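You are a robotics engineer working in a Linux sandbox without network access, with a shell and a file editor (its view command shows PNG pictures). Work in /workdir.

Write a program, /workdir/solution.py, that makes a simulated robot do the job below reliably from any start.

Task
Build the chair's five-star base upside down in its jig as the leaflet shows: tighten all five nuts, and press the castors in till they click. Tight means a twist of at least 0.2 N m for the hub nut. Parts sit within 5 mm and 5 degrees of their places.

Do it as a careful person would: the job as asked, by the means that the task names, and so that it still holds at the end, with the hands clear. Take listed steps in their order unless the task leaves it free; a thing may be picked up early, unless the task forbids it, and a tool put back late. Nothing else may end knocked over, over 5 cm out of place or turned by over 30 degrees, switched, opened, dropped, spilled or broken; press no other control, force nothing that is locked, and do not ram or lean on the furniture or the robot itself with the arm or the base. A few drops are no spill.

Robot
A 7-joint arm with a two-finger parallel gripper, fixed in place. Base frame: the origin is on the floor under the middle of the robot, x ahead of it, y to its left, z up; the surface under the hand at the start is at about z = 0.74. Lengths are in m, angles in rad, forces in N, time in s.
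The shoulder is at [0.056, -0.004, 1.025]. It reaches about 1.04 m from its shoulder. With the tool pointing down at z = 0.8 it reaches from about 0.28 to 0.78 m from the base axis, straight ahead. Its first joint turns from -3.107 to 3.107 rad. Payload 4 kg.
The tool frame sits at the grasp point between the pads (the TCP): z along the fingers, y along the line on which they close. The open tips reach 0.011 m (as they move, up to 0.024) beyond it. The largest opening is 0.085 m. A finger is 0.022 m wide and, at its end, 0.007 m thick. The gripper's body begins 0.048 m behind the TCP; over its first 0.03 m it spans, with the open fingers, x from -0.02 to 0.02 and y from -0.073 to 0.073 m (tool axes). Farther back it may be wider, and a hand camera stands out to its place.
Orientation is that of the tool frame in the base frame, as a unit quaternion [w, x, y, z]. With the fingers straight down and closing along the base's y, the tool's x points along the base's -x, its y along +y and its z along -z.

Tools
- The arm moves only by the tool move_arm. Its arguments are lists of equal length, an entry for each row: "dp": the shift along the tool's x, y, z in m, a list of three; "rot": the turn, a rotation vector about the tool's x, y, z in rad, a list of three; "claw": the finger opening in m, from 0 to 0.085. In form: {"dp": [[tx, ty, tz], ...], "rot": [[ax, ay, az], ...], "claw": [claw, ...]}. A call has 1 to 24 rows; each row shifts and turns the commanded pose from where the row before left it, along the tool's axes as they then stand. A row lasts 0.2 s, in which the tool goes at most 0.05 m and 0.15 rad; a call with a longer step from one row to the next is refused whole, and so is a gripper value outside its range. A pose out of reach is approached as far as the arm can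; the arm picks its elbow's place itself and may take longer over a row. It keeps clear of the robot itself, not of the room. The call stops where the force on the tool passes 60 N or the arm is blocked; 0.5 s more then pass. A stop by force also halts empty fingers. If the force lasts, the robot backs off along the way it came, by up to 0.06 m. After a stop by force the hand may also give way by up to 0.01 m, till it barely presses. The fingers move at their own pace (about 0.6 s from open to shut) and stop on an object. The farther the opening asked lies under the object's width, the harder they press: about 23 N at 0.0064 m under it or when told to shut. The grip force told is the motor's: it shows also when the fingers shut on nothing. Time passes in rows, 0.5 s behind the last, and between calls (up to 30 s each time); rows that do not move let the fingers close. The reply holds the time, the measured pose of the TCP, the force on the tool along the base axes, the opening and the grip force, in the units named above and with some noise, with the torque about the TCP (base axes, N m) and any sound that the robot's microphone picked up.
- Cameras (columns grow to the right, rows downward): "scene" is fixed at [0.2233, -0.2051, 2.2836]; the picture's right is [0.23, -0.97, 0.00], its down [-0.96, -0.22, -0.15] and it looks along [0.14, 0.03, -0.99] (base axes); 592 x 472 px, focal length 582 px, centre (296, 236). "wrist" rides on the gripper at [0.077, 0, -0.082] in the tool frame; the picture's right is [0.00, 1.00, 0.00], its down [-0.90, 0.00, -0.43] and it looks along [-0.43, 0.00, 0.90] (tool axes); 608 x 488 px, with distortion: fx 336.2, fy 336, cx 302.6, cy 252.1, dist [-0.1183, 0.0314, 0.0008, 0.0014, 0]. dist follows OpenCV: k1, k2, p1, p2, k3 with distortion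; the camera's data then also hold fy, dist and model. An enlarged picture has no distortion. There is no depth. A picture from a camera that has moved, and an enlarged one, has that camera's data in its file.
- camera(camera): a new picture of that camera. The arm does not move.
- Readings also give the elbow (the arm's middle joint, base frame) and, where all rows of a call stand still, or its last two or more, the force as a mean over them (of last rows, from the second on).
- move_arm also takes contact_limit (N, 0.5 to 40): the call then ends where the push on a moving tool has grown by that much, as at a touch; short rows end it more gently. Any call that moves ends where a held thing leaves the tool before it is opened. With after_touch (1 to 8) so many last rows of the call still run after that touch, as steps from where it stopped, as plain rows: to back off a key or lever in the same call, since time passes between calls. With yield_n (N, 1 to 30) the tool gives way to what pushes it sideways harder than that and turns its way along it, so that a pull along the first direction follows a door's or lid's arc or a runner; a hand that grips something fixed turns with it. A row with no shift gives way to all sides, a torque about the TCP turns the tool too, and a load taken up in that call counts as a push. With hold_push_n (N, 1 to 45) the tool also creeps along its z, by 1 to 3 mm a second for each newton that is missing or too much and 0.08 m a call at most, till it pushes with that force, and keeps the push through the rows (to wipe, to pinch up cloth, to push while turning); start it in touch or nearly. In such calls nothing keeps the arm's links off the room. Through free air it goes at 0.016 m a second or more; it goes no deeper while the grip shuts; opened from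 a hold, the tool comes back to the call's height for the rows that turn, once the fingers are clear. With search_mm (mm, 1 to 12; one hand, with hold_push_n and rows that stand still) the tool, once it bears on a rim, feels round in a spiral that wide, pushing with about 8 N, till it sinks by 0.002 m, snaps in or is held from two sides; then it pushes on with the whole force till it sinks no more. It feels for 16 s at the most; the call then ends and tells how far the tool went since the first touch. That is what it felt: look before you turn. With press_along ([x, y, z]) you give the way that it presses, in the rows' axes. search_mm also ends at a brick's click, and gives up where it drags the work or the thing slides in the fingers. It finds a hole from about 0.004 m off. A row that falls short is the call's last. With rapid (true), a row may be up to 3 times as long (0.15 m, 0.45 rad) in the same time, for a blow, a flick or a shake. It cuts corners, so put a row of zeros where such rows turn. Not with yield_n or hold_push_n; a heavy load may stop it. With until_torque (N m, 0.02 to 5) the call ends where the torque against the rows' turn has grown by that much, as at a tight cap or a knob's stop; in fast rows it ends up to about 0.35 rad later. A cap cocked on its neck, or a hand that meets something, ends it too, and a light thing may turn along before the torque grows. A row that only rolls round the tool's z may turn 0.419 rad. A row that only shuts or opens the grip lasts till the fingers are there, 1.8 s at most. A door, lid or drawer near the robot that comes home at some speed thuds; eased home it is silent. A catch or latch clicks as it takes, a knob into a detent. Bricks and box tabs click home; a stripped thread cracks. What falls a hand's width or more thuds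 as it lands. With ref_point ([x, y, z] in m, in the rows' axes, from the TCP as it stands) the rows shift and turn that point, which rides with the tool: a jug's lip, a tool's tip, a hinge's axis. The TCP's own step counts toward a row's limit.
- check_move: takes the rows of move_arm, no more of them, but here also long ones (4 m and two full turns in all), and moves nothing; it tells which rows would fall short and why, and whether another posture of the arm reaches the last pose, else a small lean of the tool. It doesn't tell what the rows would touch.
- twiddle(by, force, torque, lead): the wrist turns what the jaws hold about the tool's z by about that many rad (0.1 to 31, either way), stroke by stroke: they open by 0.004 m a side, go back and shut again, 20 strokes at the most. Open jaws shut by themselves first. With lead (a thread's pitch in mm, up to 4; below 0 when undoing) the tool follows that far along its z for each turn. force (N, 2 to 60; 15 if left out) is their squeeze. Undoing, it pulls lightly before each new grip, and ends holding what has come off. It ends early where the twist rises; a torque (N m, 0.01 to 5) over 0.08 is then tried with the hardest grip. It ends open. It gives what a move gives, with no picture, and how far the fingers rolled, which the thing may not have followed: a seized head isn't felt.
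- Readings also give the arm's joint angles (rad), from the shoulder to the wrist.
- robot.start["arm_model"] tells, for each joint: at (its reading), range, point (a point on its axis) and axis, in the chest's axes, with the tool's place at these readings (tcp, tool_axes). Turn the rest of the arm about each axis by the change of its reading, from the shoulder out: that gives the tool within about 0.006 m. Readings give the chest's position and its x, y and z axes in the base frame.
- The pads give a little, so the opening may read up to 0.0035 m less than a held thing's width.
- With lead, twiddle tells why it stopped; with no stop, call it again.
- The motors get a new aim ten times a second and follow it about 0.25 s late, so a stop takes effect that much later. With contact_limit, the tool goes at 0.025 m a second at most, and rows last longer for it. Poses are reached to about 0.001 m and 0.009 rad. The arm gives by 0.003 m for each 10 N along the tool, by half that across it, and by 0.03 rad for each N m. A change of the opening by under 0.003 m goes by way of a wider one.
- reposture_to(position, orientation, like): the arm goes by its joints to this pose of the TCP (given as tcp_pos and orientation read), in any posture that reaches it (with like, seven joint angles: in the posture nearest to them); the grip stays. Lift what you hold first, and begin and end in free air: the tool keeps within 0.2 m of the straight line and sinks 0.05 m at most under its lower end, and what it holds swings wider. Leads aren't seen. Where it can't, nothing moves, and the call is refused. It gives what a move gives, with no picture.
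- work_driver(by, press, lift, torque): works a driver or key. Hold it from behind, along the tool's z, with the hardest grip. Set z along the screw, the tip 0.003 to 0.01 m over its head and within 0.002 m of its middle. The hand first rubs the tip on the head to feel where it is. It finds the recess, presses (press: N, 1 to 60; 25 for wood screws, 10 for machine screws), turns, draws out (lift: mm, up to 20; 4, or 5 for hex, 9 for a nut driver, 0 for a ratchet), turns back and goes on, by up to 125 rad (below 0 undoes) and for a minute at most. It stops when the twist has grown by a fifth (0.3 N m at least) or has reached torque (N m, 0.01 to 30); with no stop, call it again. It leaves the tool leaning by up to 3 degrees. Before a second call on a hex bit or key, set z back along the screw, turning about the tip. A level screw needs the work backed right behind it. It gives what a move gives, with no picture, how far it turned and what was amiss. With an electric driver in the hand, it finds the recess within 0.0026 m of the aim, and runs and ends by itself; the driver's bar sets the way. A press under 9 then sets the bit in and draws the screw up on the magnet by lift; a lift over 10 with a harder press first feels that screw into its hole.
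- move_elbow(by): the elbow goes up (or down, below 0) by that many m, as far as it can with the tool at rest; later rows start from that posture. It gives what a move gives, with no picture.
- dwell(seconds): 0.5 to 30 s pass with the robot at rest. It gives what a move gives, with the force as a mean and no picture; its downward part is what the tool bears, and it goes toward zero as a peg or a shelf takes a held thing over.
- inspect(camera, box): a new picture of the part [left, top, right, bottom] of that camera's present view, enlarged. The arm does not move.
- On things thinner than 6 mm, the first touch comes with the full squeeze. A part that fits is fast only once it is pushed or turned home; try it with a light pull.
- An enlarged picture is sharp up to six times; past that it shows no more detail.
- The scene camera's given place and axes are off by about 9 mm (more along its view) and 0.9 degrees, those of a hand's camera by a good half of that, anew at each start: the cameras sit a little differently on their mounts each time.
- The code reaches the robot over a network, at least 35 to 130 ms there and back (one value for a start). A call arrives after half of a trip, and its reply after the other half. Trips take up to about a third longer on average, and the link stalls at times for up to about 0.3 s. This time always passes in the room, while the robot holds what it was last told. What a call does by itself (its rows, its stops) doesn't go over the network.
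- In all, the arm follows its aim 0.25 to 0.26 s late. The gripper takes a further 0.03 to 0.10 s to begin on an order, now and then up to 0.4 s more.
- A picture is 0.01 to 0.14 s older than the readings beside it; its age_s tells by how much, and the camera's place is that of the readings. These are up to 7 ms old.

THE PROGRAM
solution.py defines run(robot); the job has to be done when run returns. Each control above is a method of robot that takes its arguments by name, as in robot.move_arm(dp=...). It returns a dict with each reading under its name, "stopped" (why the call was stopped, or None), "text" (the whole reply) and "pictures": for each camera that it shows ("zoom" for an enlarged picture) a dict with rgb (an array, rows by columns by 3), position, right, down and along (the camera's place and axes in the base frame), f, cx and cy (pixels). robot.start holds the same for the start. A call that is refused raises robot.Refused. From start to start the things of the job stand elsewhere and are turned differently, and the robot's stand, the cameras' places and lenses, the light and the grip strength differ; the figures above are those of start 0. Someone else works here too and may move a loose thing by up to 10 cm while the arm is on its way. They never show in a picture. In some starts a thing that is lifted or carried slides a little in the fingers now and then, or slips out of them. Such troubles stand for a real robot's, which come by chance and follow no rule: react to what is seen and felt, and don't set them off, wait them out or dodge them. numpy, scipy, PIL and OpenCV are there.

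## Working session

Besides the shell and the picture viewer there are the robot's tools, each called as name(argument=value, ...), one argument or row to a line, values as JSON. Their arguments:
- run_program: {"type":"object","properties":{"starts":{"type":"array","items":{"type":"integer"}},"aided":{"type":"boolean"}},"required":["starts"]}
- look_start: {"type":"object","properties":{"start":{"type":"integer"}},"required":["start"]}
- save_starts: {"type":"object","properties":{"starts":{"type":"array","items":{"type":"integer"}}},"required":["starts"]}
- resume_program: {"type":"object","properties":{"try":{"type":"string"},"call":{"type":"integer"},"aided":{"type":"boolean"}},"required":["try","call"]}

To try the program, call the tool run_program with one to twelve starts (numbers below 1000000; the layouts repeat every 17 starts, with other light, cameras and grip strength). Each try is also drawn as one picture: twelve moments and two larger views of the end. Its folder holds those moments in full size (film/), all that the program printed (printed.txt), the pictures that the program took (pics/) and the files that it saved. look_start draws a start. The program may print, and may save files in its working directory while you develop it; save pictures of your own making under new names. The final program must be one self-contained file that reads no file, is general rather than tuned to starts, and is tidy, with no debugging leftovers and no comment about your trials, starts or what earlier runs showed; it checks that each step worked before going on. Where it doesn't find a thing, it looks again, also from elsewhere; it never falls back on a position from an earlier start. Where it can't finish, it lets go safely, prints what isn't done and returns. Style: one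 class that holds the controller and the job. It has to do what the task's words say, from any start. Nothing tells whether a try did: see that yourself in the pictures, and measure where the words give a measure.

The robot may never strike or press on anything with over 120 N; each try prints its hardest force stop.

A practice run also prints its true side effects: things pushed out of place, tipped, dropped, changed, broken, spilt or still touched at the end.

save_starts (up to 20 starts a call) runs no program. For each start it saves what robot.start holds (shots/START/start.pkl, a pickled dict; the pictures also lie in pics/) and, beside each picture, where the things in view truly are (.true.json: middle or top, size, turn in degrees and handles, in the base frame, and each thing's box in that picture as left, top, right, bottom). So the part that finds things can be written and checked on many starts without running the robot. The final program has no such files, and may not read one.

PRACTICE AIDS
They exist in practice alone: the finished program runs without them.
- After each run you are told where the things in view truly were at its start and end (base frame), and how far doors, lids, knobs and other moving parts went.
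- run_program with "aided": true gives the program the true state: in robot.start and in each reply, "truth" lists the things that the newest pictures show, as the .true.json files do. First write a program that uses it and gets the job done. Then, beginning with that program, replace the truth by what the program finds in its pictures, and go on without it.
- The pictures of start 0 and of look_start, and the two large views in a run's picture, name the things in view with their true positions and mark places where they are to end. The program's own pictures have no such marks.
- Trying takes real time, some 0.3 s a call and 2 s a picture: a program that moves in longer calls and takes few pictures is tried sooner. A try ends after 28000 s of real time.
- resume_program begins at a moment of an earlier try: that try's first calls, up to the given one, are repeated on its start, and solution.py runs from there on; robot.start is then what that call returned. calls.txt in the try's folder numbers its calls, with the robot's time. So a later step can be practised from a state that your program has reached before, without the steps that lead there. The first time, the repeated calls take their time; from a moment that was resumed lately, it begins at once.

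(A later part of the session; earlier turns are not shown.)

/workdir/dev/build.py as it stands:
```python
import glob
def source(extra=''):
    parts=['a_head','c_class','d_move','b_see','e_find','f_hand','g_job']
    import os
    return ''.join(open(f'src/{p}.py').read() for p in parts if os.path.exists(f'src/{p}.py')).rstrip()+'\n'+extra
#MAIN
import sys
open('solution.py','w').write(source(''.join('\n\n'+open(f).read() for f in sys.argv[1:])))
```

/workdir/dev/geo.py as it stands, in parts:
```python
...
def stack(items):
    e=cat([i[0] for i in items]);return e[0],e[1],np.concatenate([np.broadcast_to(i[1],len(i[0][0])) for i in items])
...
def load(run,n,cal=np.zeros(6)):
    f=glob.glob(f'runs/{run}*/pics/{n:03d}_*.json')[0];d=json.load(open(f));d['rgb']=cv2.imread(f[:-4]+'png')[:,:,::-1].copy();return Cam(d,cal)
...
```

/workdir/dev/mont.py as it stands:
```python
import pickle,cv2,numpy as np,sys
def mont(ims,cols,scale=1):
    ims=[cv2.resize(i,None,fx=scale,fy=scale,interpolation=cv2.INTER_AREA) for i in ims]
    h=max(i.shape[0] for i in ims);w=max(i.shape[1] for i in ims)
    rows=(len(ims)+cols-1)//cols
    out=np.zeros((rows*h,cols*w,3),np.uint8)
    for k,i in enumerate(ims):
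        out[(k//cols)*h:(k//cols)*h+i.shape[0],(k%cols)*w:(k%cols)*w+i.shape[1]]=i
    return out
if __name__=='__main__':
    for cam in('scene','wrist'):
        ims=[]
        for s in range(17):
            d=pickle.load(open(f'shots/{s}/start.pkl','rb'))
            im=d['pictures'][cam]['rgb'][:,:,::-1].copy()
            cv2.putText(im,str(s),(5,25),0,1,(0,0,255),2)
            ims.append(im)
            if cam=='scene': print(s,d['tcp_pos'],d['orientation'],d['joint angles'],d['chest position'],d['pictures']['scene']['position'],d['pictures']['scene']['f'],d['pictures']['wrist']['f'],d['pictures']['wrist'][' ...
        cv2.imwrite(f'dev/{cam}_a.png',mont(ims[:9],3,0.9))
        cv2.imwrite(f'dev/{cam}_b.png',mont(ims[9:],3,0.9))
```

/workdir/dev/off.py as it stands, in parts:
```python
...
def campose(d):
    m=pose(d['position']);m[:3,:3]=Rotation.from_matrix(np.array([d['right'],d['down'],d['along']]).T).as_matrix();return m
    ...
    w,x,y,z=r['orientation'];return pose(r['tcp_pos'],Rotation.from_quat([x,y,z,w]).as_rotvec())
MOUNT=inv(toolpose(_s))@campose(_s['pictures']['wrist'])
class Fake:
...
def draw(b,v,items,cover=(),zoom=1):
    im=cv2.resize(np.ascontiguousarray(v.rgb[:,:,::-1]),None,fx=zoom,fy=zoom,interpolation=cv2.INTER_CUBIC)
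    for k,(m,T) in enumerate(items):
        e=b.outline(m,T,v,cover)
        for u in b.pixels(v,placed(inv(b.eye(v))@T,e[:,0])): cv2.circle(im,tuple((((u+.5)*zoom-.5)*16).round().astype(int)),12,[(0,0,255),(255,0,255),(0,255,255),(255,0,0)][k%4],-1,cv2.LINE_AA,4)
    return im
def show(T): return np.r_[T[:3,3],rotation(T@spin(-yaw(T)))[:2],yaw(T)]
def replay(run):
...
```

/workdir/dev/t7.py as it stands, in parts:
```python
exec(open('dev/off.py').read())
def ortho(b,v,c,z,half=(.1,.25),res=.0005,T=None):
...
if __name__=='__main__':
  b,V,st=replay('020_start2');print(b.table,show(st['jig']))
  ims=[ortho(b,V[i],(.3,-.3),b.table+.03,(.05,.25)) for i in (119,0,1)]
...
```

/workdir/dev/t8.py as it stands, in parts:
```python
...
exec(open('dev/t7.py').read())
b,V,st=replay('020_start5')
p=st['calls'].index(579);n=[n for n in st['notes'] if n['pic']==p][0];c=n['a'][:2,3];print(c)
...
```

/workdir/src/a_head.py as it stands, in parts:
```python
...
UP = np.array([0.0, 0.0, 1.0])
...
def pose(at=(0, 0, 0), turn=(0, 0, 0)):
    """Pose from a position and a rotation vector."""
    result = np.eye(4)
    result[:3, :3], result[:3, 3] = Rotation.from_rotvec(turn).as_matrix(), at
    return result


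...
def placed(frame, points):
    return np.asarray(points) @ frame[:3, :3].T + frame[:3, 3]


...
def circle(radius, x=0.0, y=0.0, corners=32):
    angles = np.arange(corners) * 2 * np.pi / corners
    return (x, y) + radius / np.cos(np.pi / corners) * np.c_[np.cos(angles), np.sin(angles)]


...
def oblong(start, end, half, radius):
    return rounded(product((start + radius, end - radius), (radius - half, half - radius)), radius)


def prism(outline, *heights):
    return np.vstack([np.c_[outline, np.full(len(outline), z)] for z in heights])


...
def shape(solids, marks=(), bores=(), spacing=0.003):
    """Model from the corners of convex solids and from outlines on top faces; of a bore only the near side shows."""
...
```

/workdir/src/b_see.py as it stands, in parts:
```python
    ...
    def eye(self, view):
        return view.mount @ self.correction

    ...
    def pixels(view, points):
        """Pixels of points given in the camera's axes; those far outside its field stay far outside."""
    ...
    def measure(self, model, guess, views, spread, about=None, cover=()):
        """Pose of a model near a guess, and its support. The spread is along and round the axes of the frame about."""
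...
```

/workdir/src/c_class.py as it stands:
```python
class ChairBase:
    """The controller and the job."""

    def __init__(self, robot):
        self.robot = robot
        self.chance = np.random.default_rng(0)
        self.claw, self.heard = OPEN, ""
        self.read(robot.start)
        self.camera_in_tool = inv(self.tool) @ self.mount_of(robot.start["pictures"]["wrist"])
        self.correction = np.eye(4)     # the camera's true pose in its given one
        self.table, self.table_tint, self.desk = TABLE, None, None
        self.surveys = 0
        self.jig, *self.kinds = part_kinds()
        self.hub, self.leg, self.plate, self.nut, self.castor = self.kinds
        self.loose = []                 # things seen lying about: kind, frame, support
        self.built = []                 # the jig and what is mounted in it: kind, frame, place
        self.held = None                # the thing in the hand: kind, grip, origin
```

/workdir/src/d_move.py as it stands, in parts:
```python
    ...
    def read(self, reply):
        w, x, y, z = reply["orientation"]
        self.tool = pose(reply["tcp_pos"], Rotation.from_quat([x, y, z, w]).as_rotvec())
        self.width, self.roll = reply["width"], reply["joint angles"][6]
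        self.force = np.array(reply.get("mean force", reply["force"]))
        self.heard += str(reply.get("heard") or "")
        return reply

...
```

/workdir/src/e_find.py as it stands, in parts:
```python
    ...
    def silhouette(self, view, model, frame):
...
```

View /workdir/dev/v.png

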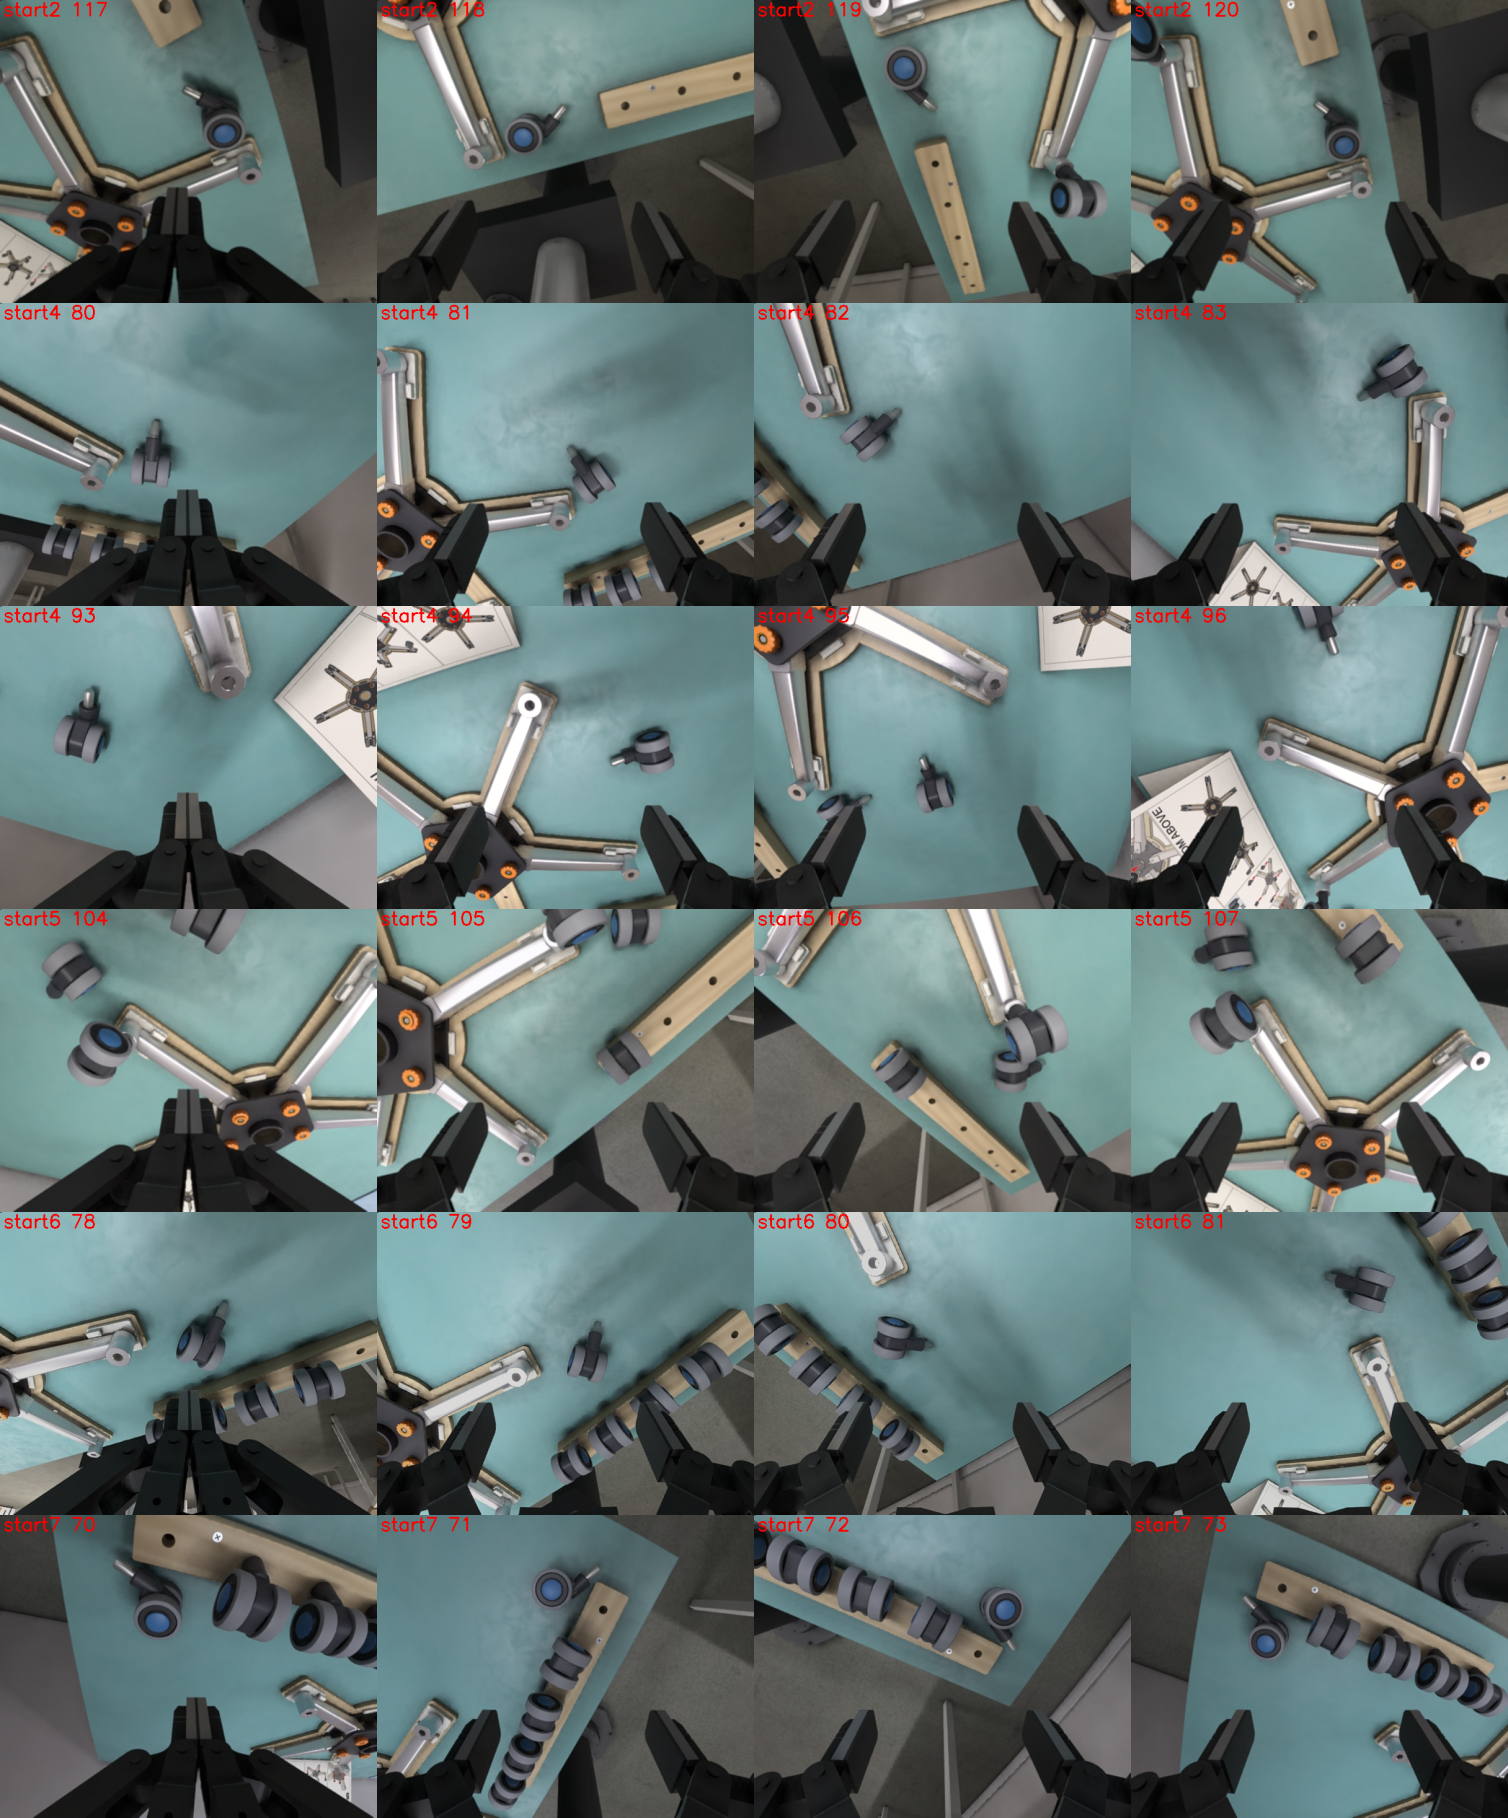

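```bash
cd /workdir; cat dev/t7.py; cat > dev/t9.py <<'E'
exec(open('dev/off.py').read())
ims=[]
for run in ('020_start2','020_start4','020_start1','020_start6'):
    b,V,st=replay(run)
    res=.002
    grid=np.stack(np.meshgrid(np.arange(.15,1.25,res),np.arange(-.9,.9,res),[b.table],indexing='ij'),-1)[:,:,0]
    acc=np.zeros(grid.shape,np.float32);w=np.zeros(grid.shape[:2],np.float32)
    for v in V[:11]:
        sp=b.pixels(v,placed(inv(b.eye(v)),grid)).astype(np.float32)
        free=(~b.silhouette(v,v.hand,v.tool)).astype(np.float32)
        f=cv2.remap(free,sp,None,cv2.INTER_LINEAR)*(1 if any(v is u for u in V[:5]) else .01)
        acc+=cv2.remap(v.image,sp,None,cv2.INTER_LINEAR)*f[...,None];w+=f
    ims.append((acc/np.maximum(w,1e-6)[...,None]).astype(np.uint8)[:,:,::-1])
cv2.imwrite('dev/v.png',mont(ims,2))
E
python3 dev/t9.py
```

```text
exec(open('dev/off.py').read())
def ortho(b,v,c,z,half=(.1,.25),res=.0005,T=None):
    g=np.stack(np.meshgrid(np.arange(-half[0],half[0],res),np.arange(-half[1],half[1],res),[0],indexing='ij'),-1)[:,:,0]
    g=g+(c[0],c[1],z)
    if T is not None: g=placed(T,g)
    s=b.pixels(v,placed(inv(b.eye(v)),g)).astype(np.float32)
    im=cv2.remap(np.ascontiguousarray(v.rgb[:,:,::-1]),s,None,cv2.INTER_CUBIC)
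    for k in np.arange(0,im.shape[1],int(.01/res)): cv2.line(im,(int(k),0),(int(k),8 if k%(5*int(.01/res)) else 20),(0,0,255))
    for k in np.arange(0,im.shape[0],int(.01/res)): cv2.line(im,(0,int(k)),(8 if k%(5*int(.01/res)) else 20,int(k)),(0,0,255))
    return im
if __name__=='__main__':
  b,V,st=replay('020_start2');print(b.table,show(st['jig']))
  ims=[ortho(b,V[i],(.3,-.3),b.table+.03,(.05,.25)) for i in (119,0,1)]
  cv2.imwrite('dev/v.png',np.vstack(ims))
  b,V,st=replay('020_start8')
  J=st['jig'];ims=[]
  for i,k in ((14,4),(15,4),(15,3),(16,0),(16,4),(14,3)):
    ims.append(ortho(b,V[i],(.25,0),.028,(.05,.04),.00025,J@spin(k*FIFTH)))
  cv2.imwrite('dev/v1.png',mont(ims,6,1))
```

View /workdir/dev/v.png

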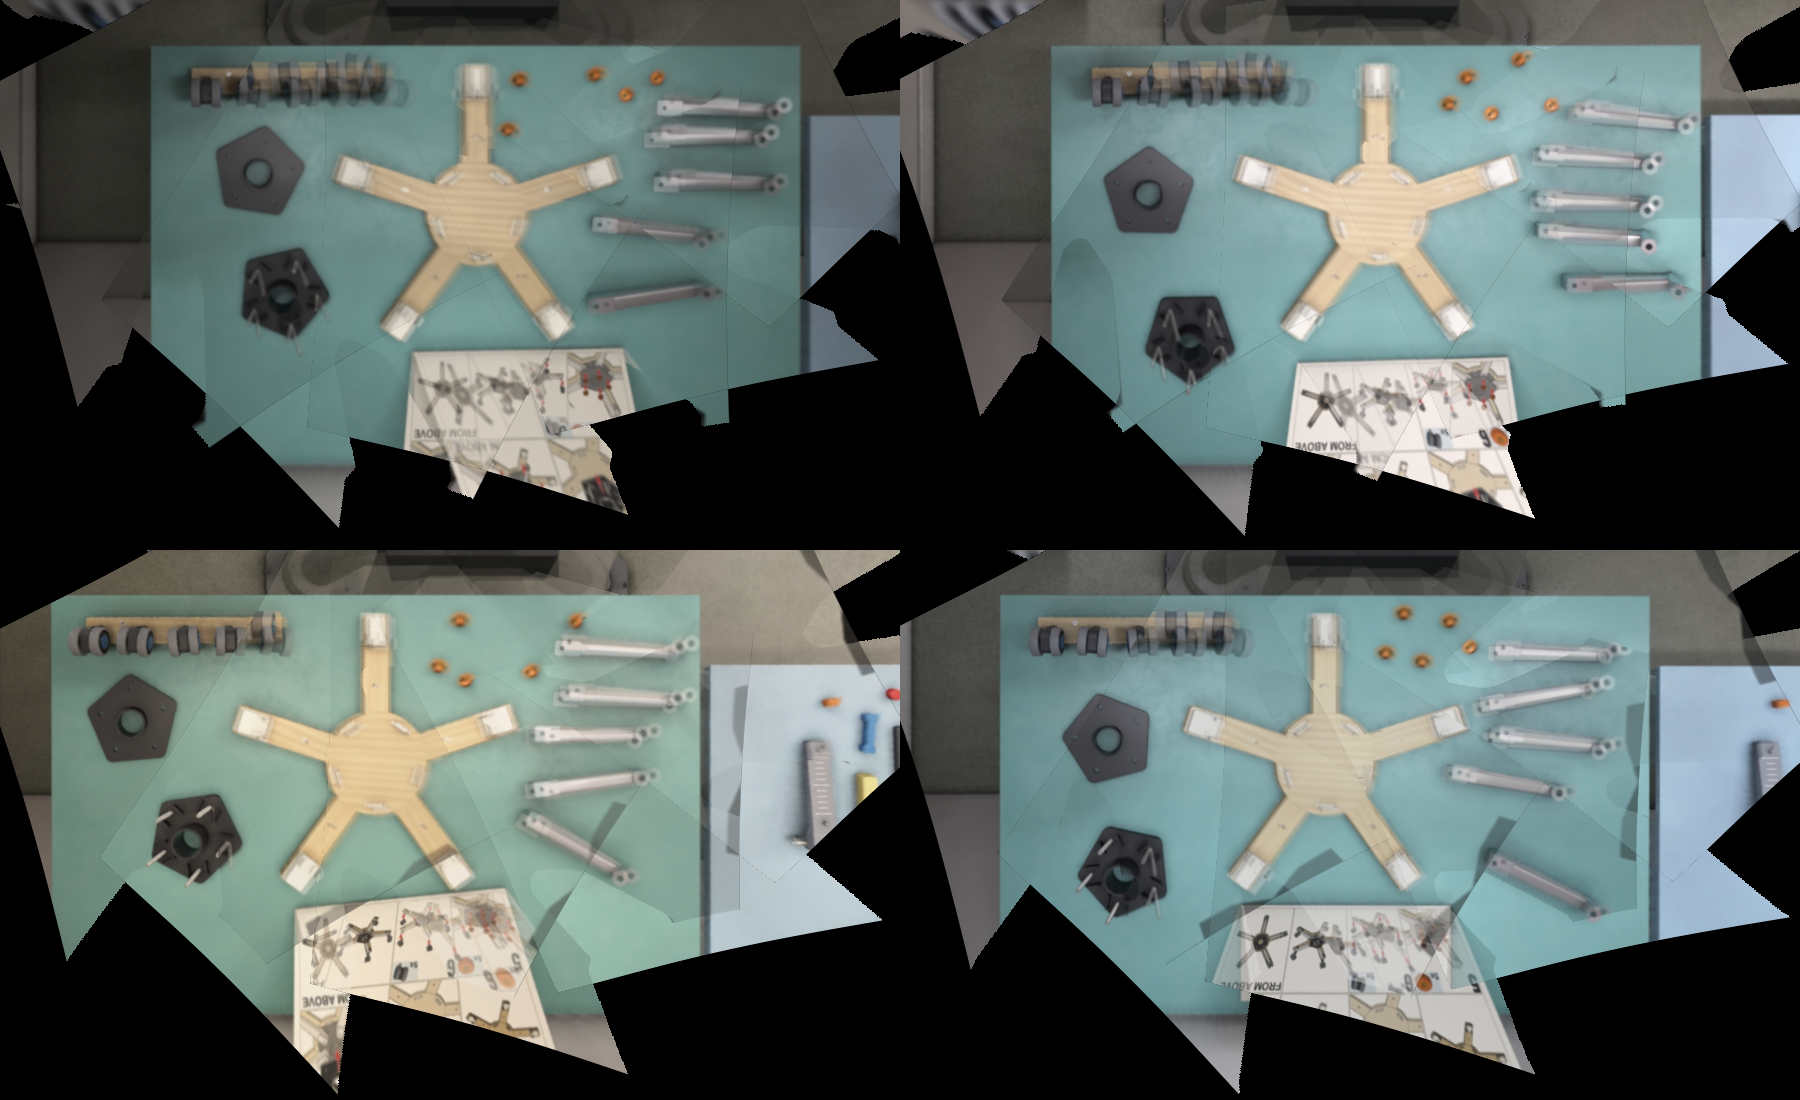

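```bash
cd /workdir; cat dev/t6.py; cat > dev/t9.py <<'E'
exec(open('dev/off.py').read())
b,V,st=replay('020_start4')
ims=[]
d=pickle.load(open('shots/4/start.pkl','rb'))['pictures']['scene']
ims.append(d['rgb'][:,:,::-1].copy())
for i in (2,5,6,7,9,10,94,96):
    im=np.ascontiguousarray(V[i].rgb[:,:,::-1]);cv2.putText(im,str(i),(5,25),0,1,(0,0,255),2);ims.append(im)
cv2.imwrite('dev/v.png',mont(ims,3))
E
python3 dev/t9.py
```

```text
exec(open('dev/off.py').read())
from scipy.optimize import minimize
b,V,st=replay('017_start0');ims=[]
N=[n for n in st['notes'] if n['kind']=='nut' and n['tag'] in('pick','grip')]
obs=[]
for i,n in enumerate(N):
    v=V[n['pic']]
    if n['tag']=='pick': obs.append((v,n['a'],'p'));first=True
    elif first: obs.append((v,v.tool@n['b']@spin(0),'g'));first=False
def model(r,z0,z1,rt,rb,ri):
    body=np.vstack([prism(circle(r,corners=12),z0,z1),prism(circle(rt,corners=12),0.014)])
    return shape([body],marks=[prism(circle(rb,corners=24),.014),prism(circle(ri,corners=24),.014)],spacing=.0015)
def score(p,say=False):
    m=model(*p);tot=0
    for v,T,t in obs:
        b.chance=np.random.default_rng(0)
        F,s=b.measure(m,T,[v],(.002,.002,0,0,0,.26));tot+=s
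        if say:
            F2,s2=b.measure(m,F,[v],(.003,.003,.003,0,0,.1))
            print(t,((inv(v.tool)@F)[:3,3]-(inv(v.tool)@T)[:3,3])*1000,round(s,2),'free z',(F2[:3,3]-F[:3,3])*1000)
            u=b.pixels(v,placed(inv(b.eye(v))@F,[(0,0,.007)]))[0].round().astype(int);z=5;r=52
            ims.append(draw(b,v,[(m,F)],zoom=z)[(u[1]-r)*z:(u[1]+r)*z,(u[0]-r)*z:(u[0]+r)*z])
    return tot/len(obs)
p=np.array([.0125,.003,.0135,.0115,.0059,.0042]);best=score(p);print(best)
for step in(.0006,.0003):
  for rep in range(2):
    for k in range(6):
        for d in(1,-1):
            while True:
                q=p.copy();q[k]+=d*step
                if q[2]>.01395 or q[3]>=q[0]: break
                s=score(q)
                if s>best+.002: best,p=s,q
                else: break
    print(best,p*1000)
score(p,True);cv2.imwrite('dev/v.png',mont(ims,4,.8))
```

View /workdir/dev/v.png

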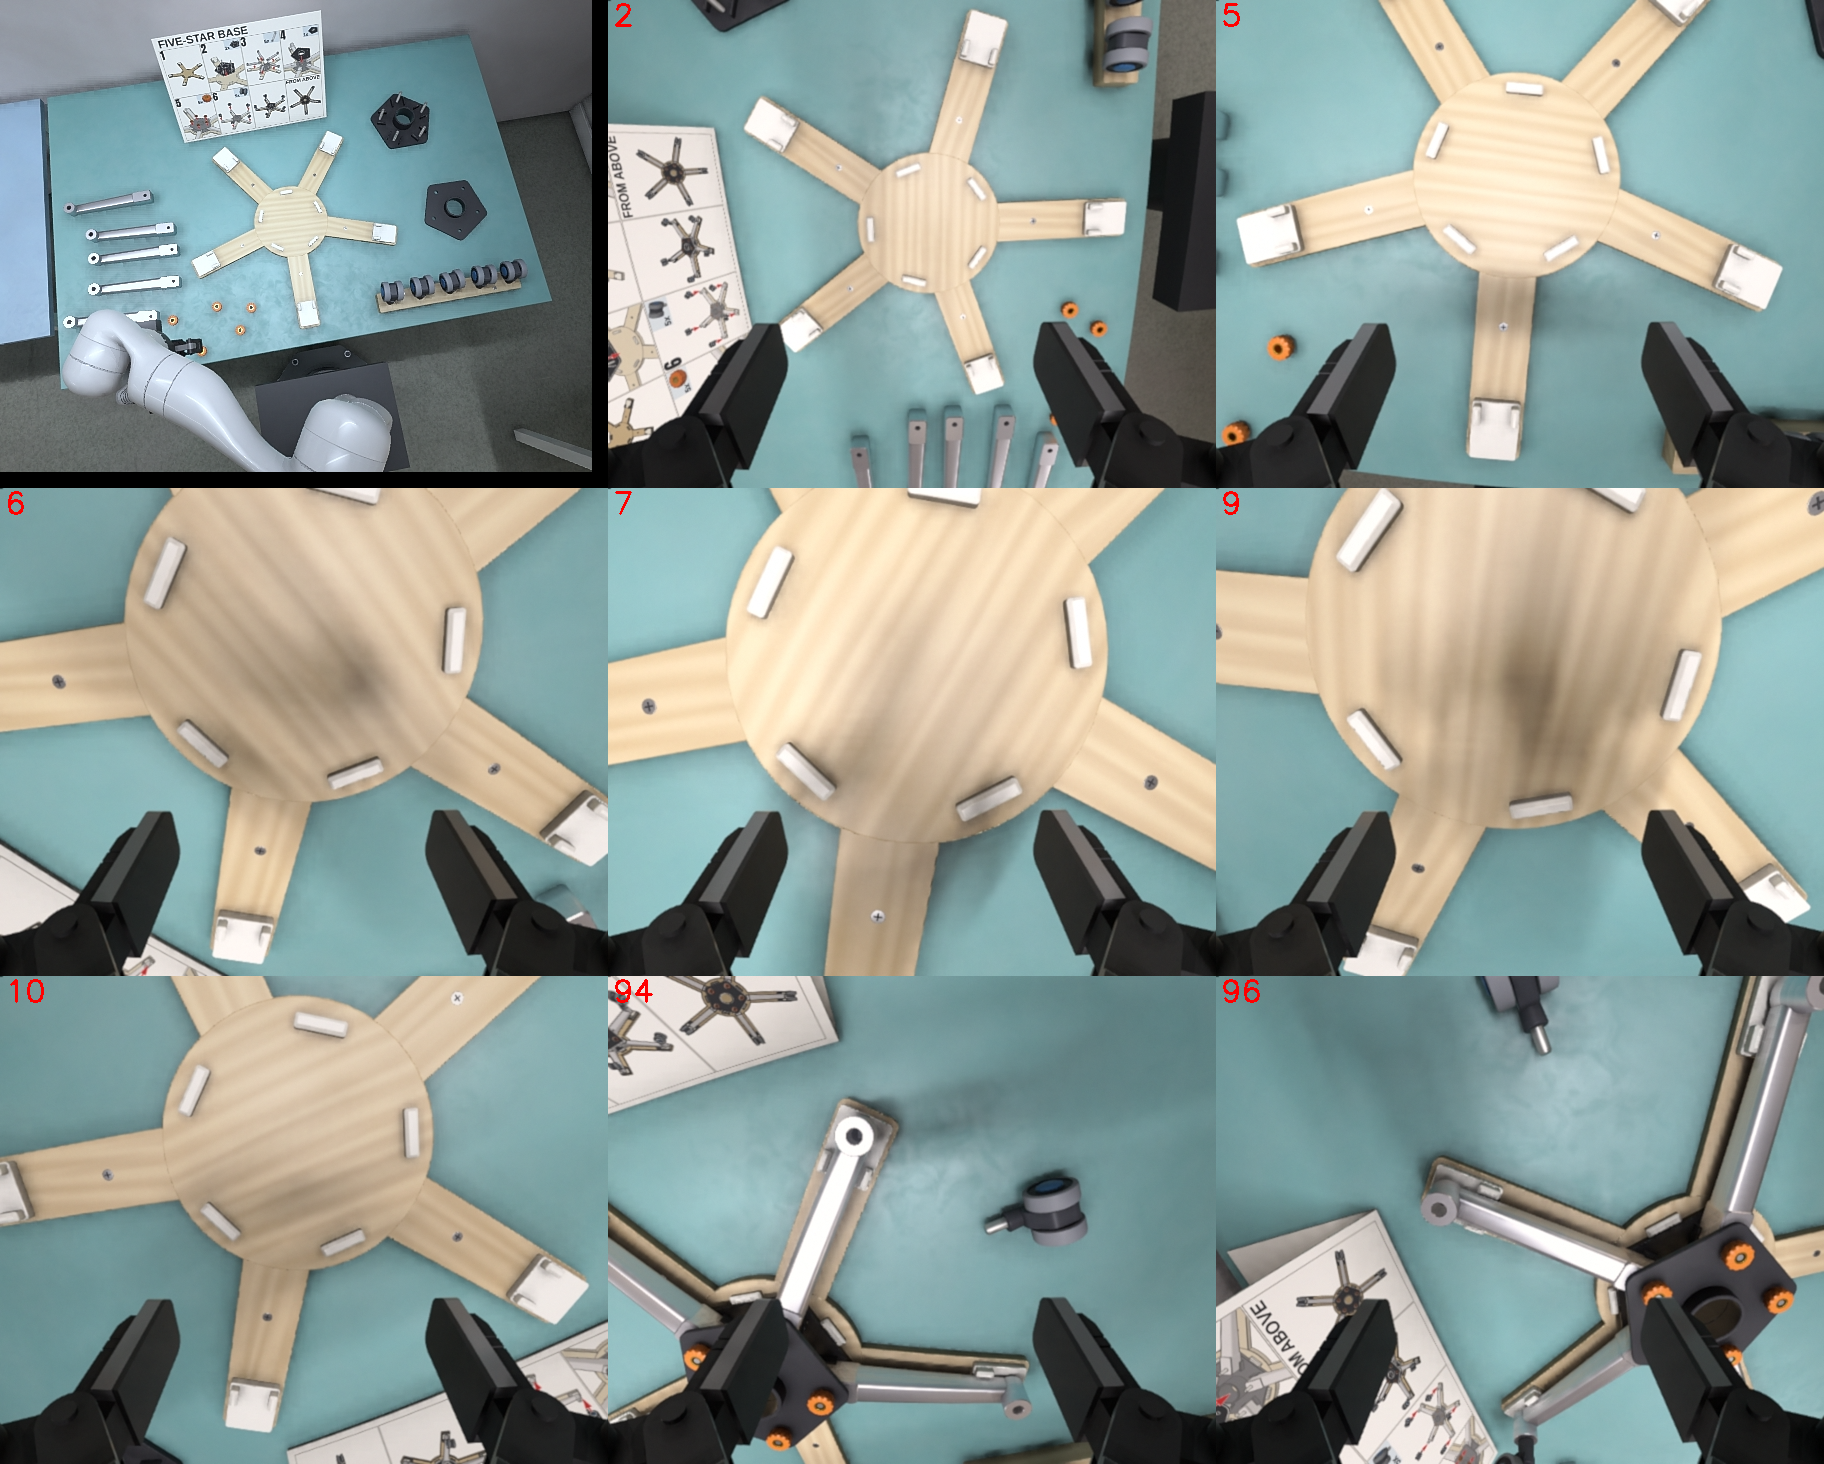

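```bash
cd /workdir; cat > dev/t9.py <<'E'
exec(open('dev/off.py').read())
from scipy.optimize import least_squares
d=pickle.load(open('shots/4/start.pkl','rb'))['pictures']['scene']
C=campose(d)
px=np.array([(152,39),(321,11),(326,117),(185,142)])
def corners(p):
    x,y,a,t,w,l=p
    T=pose((x,y,.745),a*UP)@pose(turn=(0,-t,0))
    return placed(T,[(l,w/2,0),(l,-w/2,0),(0,-w/2,0),(0,w/2,0)])
def res(p):
    q=placed(inv(C),corners(p));return (q[:,:2]/q[:,2:]*d['f']+(d['cx'],d['cy'])-px).ravel()
r=least_squares(res,[.88,0,0,.5,.4,.3]);print(r.x,r.fun,corners(r.x))
def board(w,l,t,z0):
    T=pose((0,0,z0))@pose(turn=(0,-t,0))
    return shape([placed(T,prism(np.array([(0,w/2),(l,w/2),(l,-w/2),(0,-w/2)]),0,-.003))],spacing=.005)
for run,y in (('020_start4',r.x[1]),('020_start2',r.x[1]),('020_start1',r.x[1]-.2),('020_start6',r.x[1]-.1),('020_start3',r.x[1]-.2)):
    b,V,st=replay(run);views=V[:11]+([V[94],V[95],V[96],V[93]] if run=='020_start4' else [])
    best=None
    for w in (.40,.41,.42,.43):
      for t in (.5,.6,.7,.8):
        m=board(w,r.x[5],t,.004)
        F,s=b.measure(m,pose((r.x[0],y,b.table)),views,(.04,.03,0,0,0,.1))
        if best is None or s>best[0]: best=(s,w,t,show(F),F,m)
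    F,s=b.measure(best[5],best[4],views,(.004,.004,.004,0,0.05,.02))
    print(run,best[:4],s,show(F),show(st['jig']))
    if run=='020_start4': cv2.imwrite('dev/v.png',mont([draw(b,V[i],[(best[5],F)]) for i in (1,2,3,93,95,96)],3))
E
python3 dev/t9.py
```

```text
[ 0.8826  0.0863 -0.012   1.0663  0.4192  0.3011] [-0.1928 -0.0469 -0.1591  0.1148  0.2187  0.034   0.2027 -0.1123] [[ 1.0306  0.2942  1.0086]
 [ 1.0255 -0.125   1.0086]
 [ 0.88   -0.1233  0.745 ]
 [ 0.8851  0.2959  0.745 ]]
020_start4 (np.float32(0.8235926), 0.41, 0.8, array([0.8666, 0.1056, 0.7401, 0.    , 0.    , 0.0274])) 0.8597109 [ 0.8653  0.1064  0.7424  0.     -0.022   0.0284] [0.5749 0.051  0.7401 0.     0.     0.6305]
020_start2 (np.float32(0.7362826), 0.4, 0.8, array([0.8477, 0.1118, 0.7405, 0.    , 0.    , 0.0179])) 0.80433536 [ 0.846   0.1121  0.7429  0.     -0.0039  0.0179] [0.5754 0.0504 0.7405 0.     0.     0.6282]
020_start1 (np.float32(0.765203), 0.43, 0.5, array([ 0.8429, -0.097 ,  0.7403,  0.    ,  0.    ,  0.0981])) 0.7861884 [ 0.8409 -0.0971  0.7448 -0.      0.0126  0.0994] [ 0.5745 -0.1502  0.7403  0.      0.      0.6297]
020_start6 (np.float32(0.7934383), 0.41, 0.8, array([ 0.8577, -0.0048,  0.7398,  0.    ,  0.    , -0.0022])) 0.84362996 [ 0.8567 -0.0048  0.7413 -0.     -0.018  -0.0027] [ 0.5748 -0.0507  0.7398  0.      0.      0.6261]
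020_start3 (np.float32(0.7703645), 0.43, 0.8, array([ 0.8522, -0.1473,  0.7404,  0.    ,  0.    , -0.0735])) 0.8600239 [ 0.85   -0.1468  0.7431  0.      0.0003 -0.076 ] [ 0.5748 -0.1506  0.7404  0.      0.      0.6251]
```

View /workdir/dev/v.png

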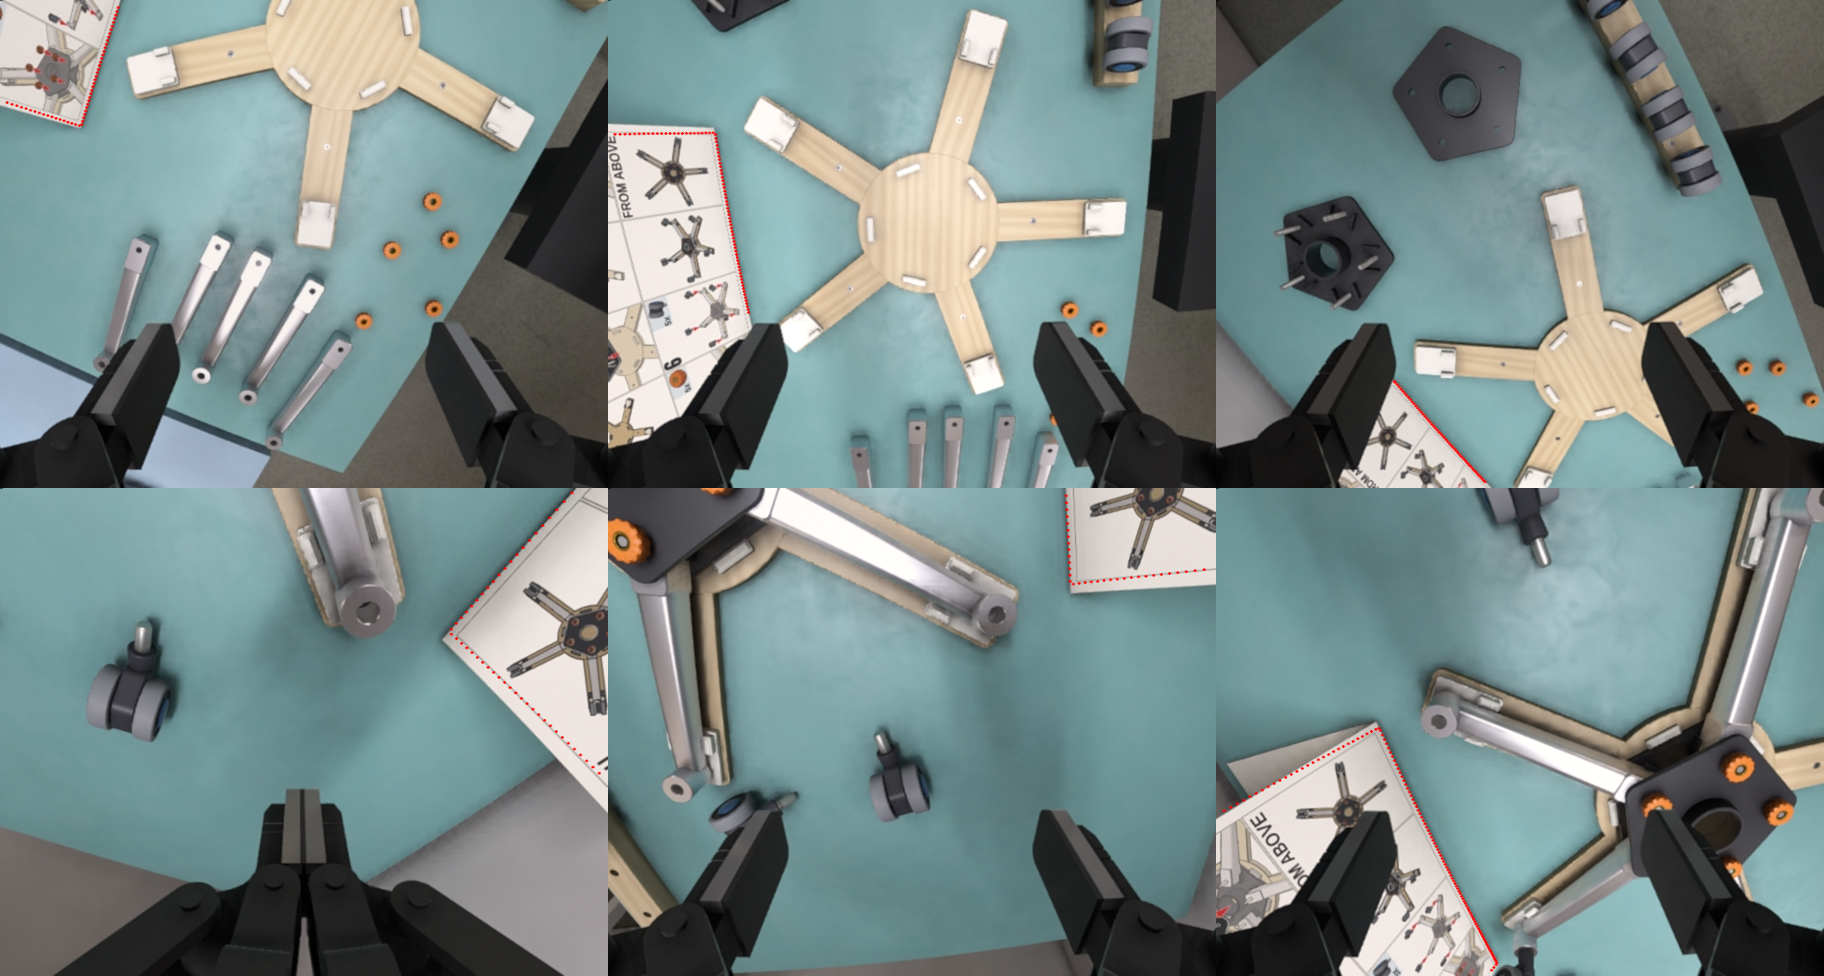

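```bash
cd /workdir; cat > dev/t9.py <<'E'
exec(open('dev/off.py').read())
def board(w,l,t,z0):
    T=pose((0,0,z0))@pose(turn=(0,-t,0))
    return shape([placed(T,prism(np.array([(0,w/2),(l,w/2),(l,-w/2),(0,-w/2)]),0,-.003))],spacing=.005)
ims=[]
for run,y in (('020_start4',.1),('020_start2',.11),('020_start1',-.1),('020_start6',0),('020_start3',-.15)):
    b,V,st=replay(run);views=V[:11]+([V[94],V[95],V[96],V[93]] if run=='020_start4' else [])
    R=[]
    for w in (.41,.42,.43):
      for t in (1.0,1.047,1.1):
        m=board(w,.297,t,.004)
        F,s=b.measure(m,pose((.86,y,b.table)),views,(.025,.02,0,0,0,.1))
        R.append((s,w,t,show(F),F,m))
    R.sort(key=lambda r:-r[0]);best=R[0]
    F,s=b.measure(best[5],best[4],views,(.004,.004,.004,0,0.05,.02))
    print(run,[np.round(r[:3],2).tolist() for r in R[:3]],s,show(F))
    if run=='020_start4': ims+=[draw(b,V[i],[(best[5],F)]) for i in (2,95,96)]
def rack(l,w,h,r):
    return shape([prism(oblong(-l/2,l/2,w/2,.002),0,h)],marks=[prism(circle(r,x,corners=16),h) for x in np.arange(-2,3)*.08],spacing=.004)
for run,idx,y in (('020_start2',(118,119,120),-.326),('020_start5',(105,106,107),-.526),('020_start7',(70,71,72,73),-.526)):
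    b,V,st=replay(run);views=[V[i] for i in idx]
    p=np.array([.38,.05,.03,.006]);F=pose((.313,y,b.table),np.pi/2*UP)
    F,s=b.measure(rack(*p),F,views,(.015,.015,0,0,0,.05))
    def sc(p):
        b.chance=np.random.default_rng(0);return b.measure(rack(*p),F,views,(.002,.002,0,0,0,.01))
    best=sc(p)[1]
    for step in (.002,.0007):
        for k in range(4):
            for d in (1,-1):
                while True:
                    q=p.copy();q[k]+=d*step*(1 if k<3 else .3);G,s=sc(q)
                    if s>best+.002: best,p,F=s,q,G
                    else: break
    print(run,best,p,show(F));ims.append(draw(b,views[0],[(rack(*p),F)]))
cv2.imwrite('dev/v.png',mont(ims,3))
E
python3 dev/t9.py
```

```text
020_start4 [[0.96, 0.42, 1.1], [0.95, 0.41, 1.1], [0.93, 0.43, 1.1]] 0.99103487 [ 0.8653  0.1044  0.7419 -0.      0.0292  0.0296]
020_start2 [[0.94, 0.41, 1.1], [0.86, 0.41, 1.0], [0.86, 0.41, 1.05]] 0.95493555 [ 0.846   0.1286  0.7422 -0.      0.0169  0.0185]
020_start1 [[0.91, 0.42, 1.05], [0.91, 0.42, 1.1], [0.87, 0.41, 1.1]] 0.9593884 [ 0.8425 -0.1025  0.7424  0.      0.0019  0.0986]
020_start6 [[0.96, 0.42, 1.05], [0.95, 0.41, 1.05], [0.89, 0.41, 1.1]] 0.96670413 [ 0.8569 -0.0089  0.7407 -0.     -0.0076 -0.0027]
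020_start3 [[0.98, 0.42, 1.1], [0.95, 0.41, 1.1], [0.95, 0.42, 1.05]] 0.99435717 [ 0.8503 -0.1494  0.7422  0.      0.0292 -0.0774]
020_start2 0.90444255 [0.3788 0.048  0.028  0.0054] [ 0.3116 -0.3243  0.7405  0.      0.      1.57  ]
020_start5 0.73332727 [0.3767 0.0494 0.03   0.0058] [ 0.312  -0.5236  0.7401  0.      0.      1.572 ]
020_start7 0.5876497 [0.378  0.0487 0.0293 0.006 ] [ 0.3123 -0.5235  0.7399  0.      0.      1.5673]
```

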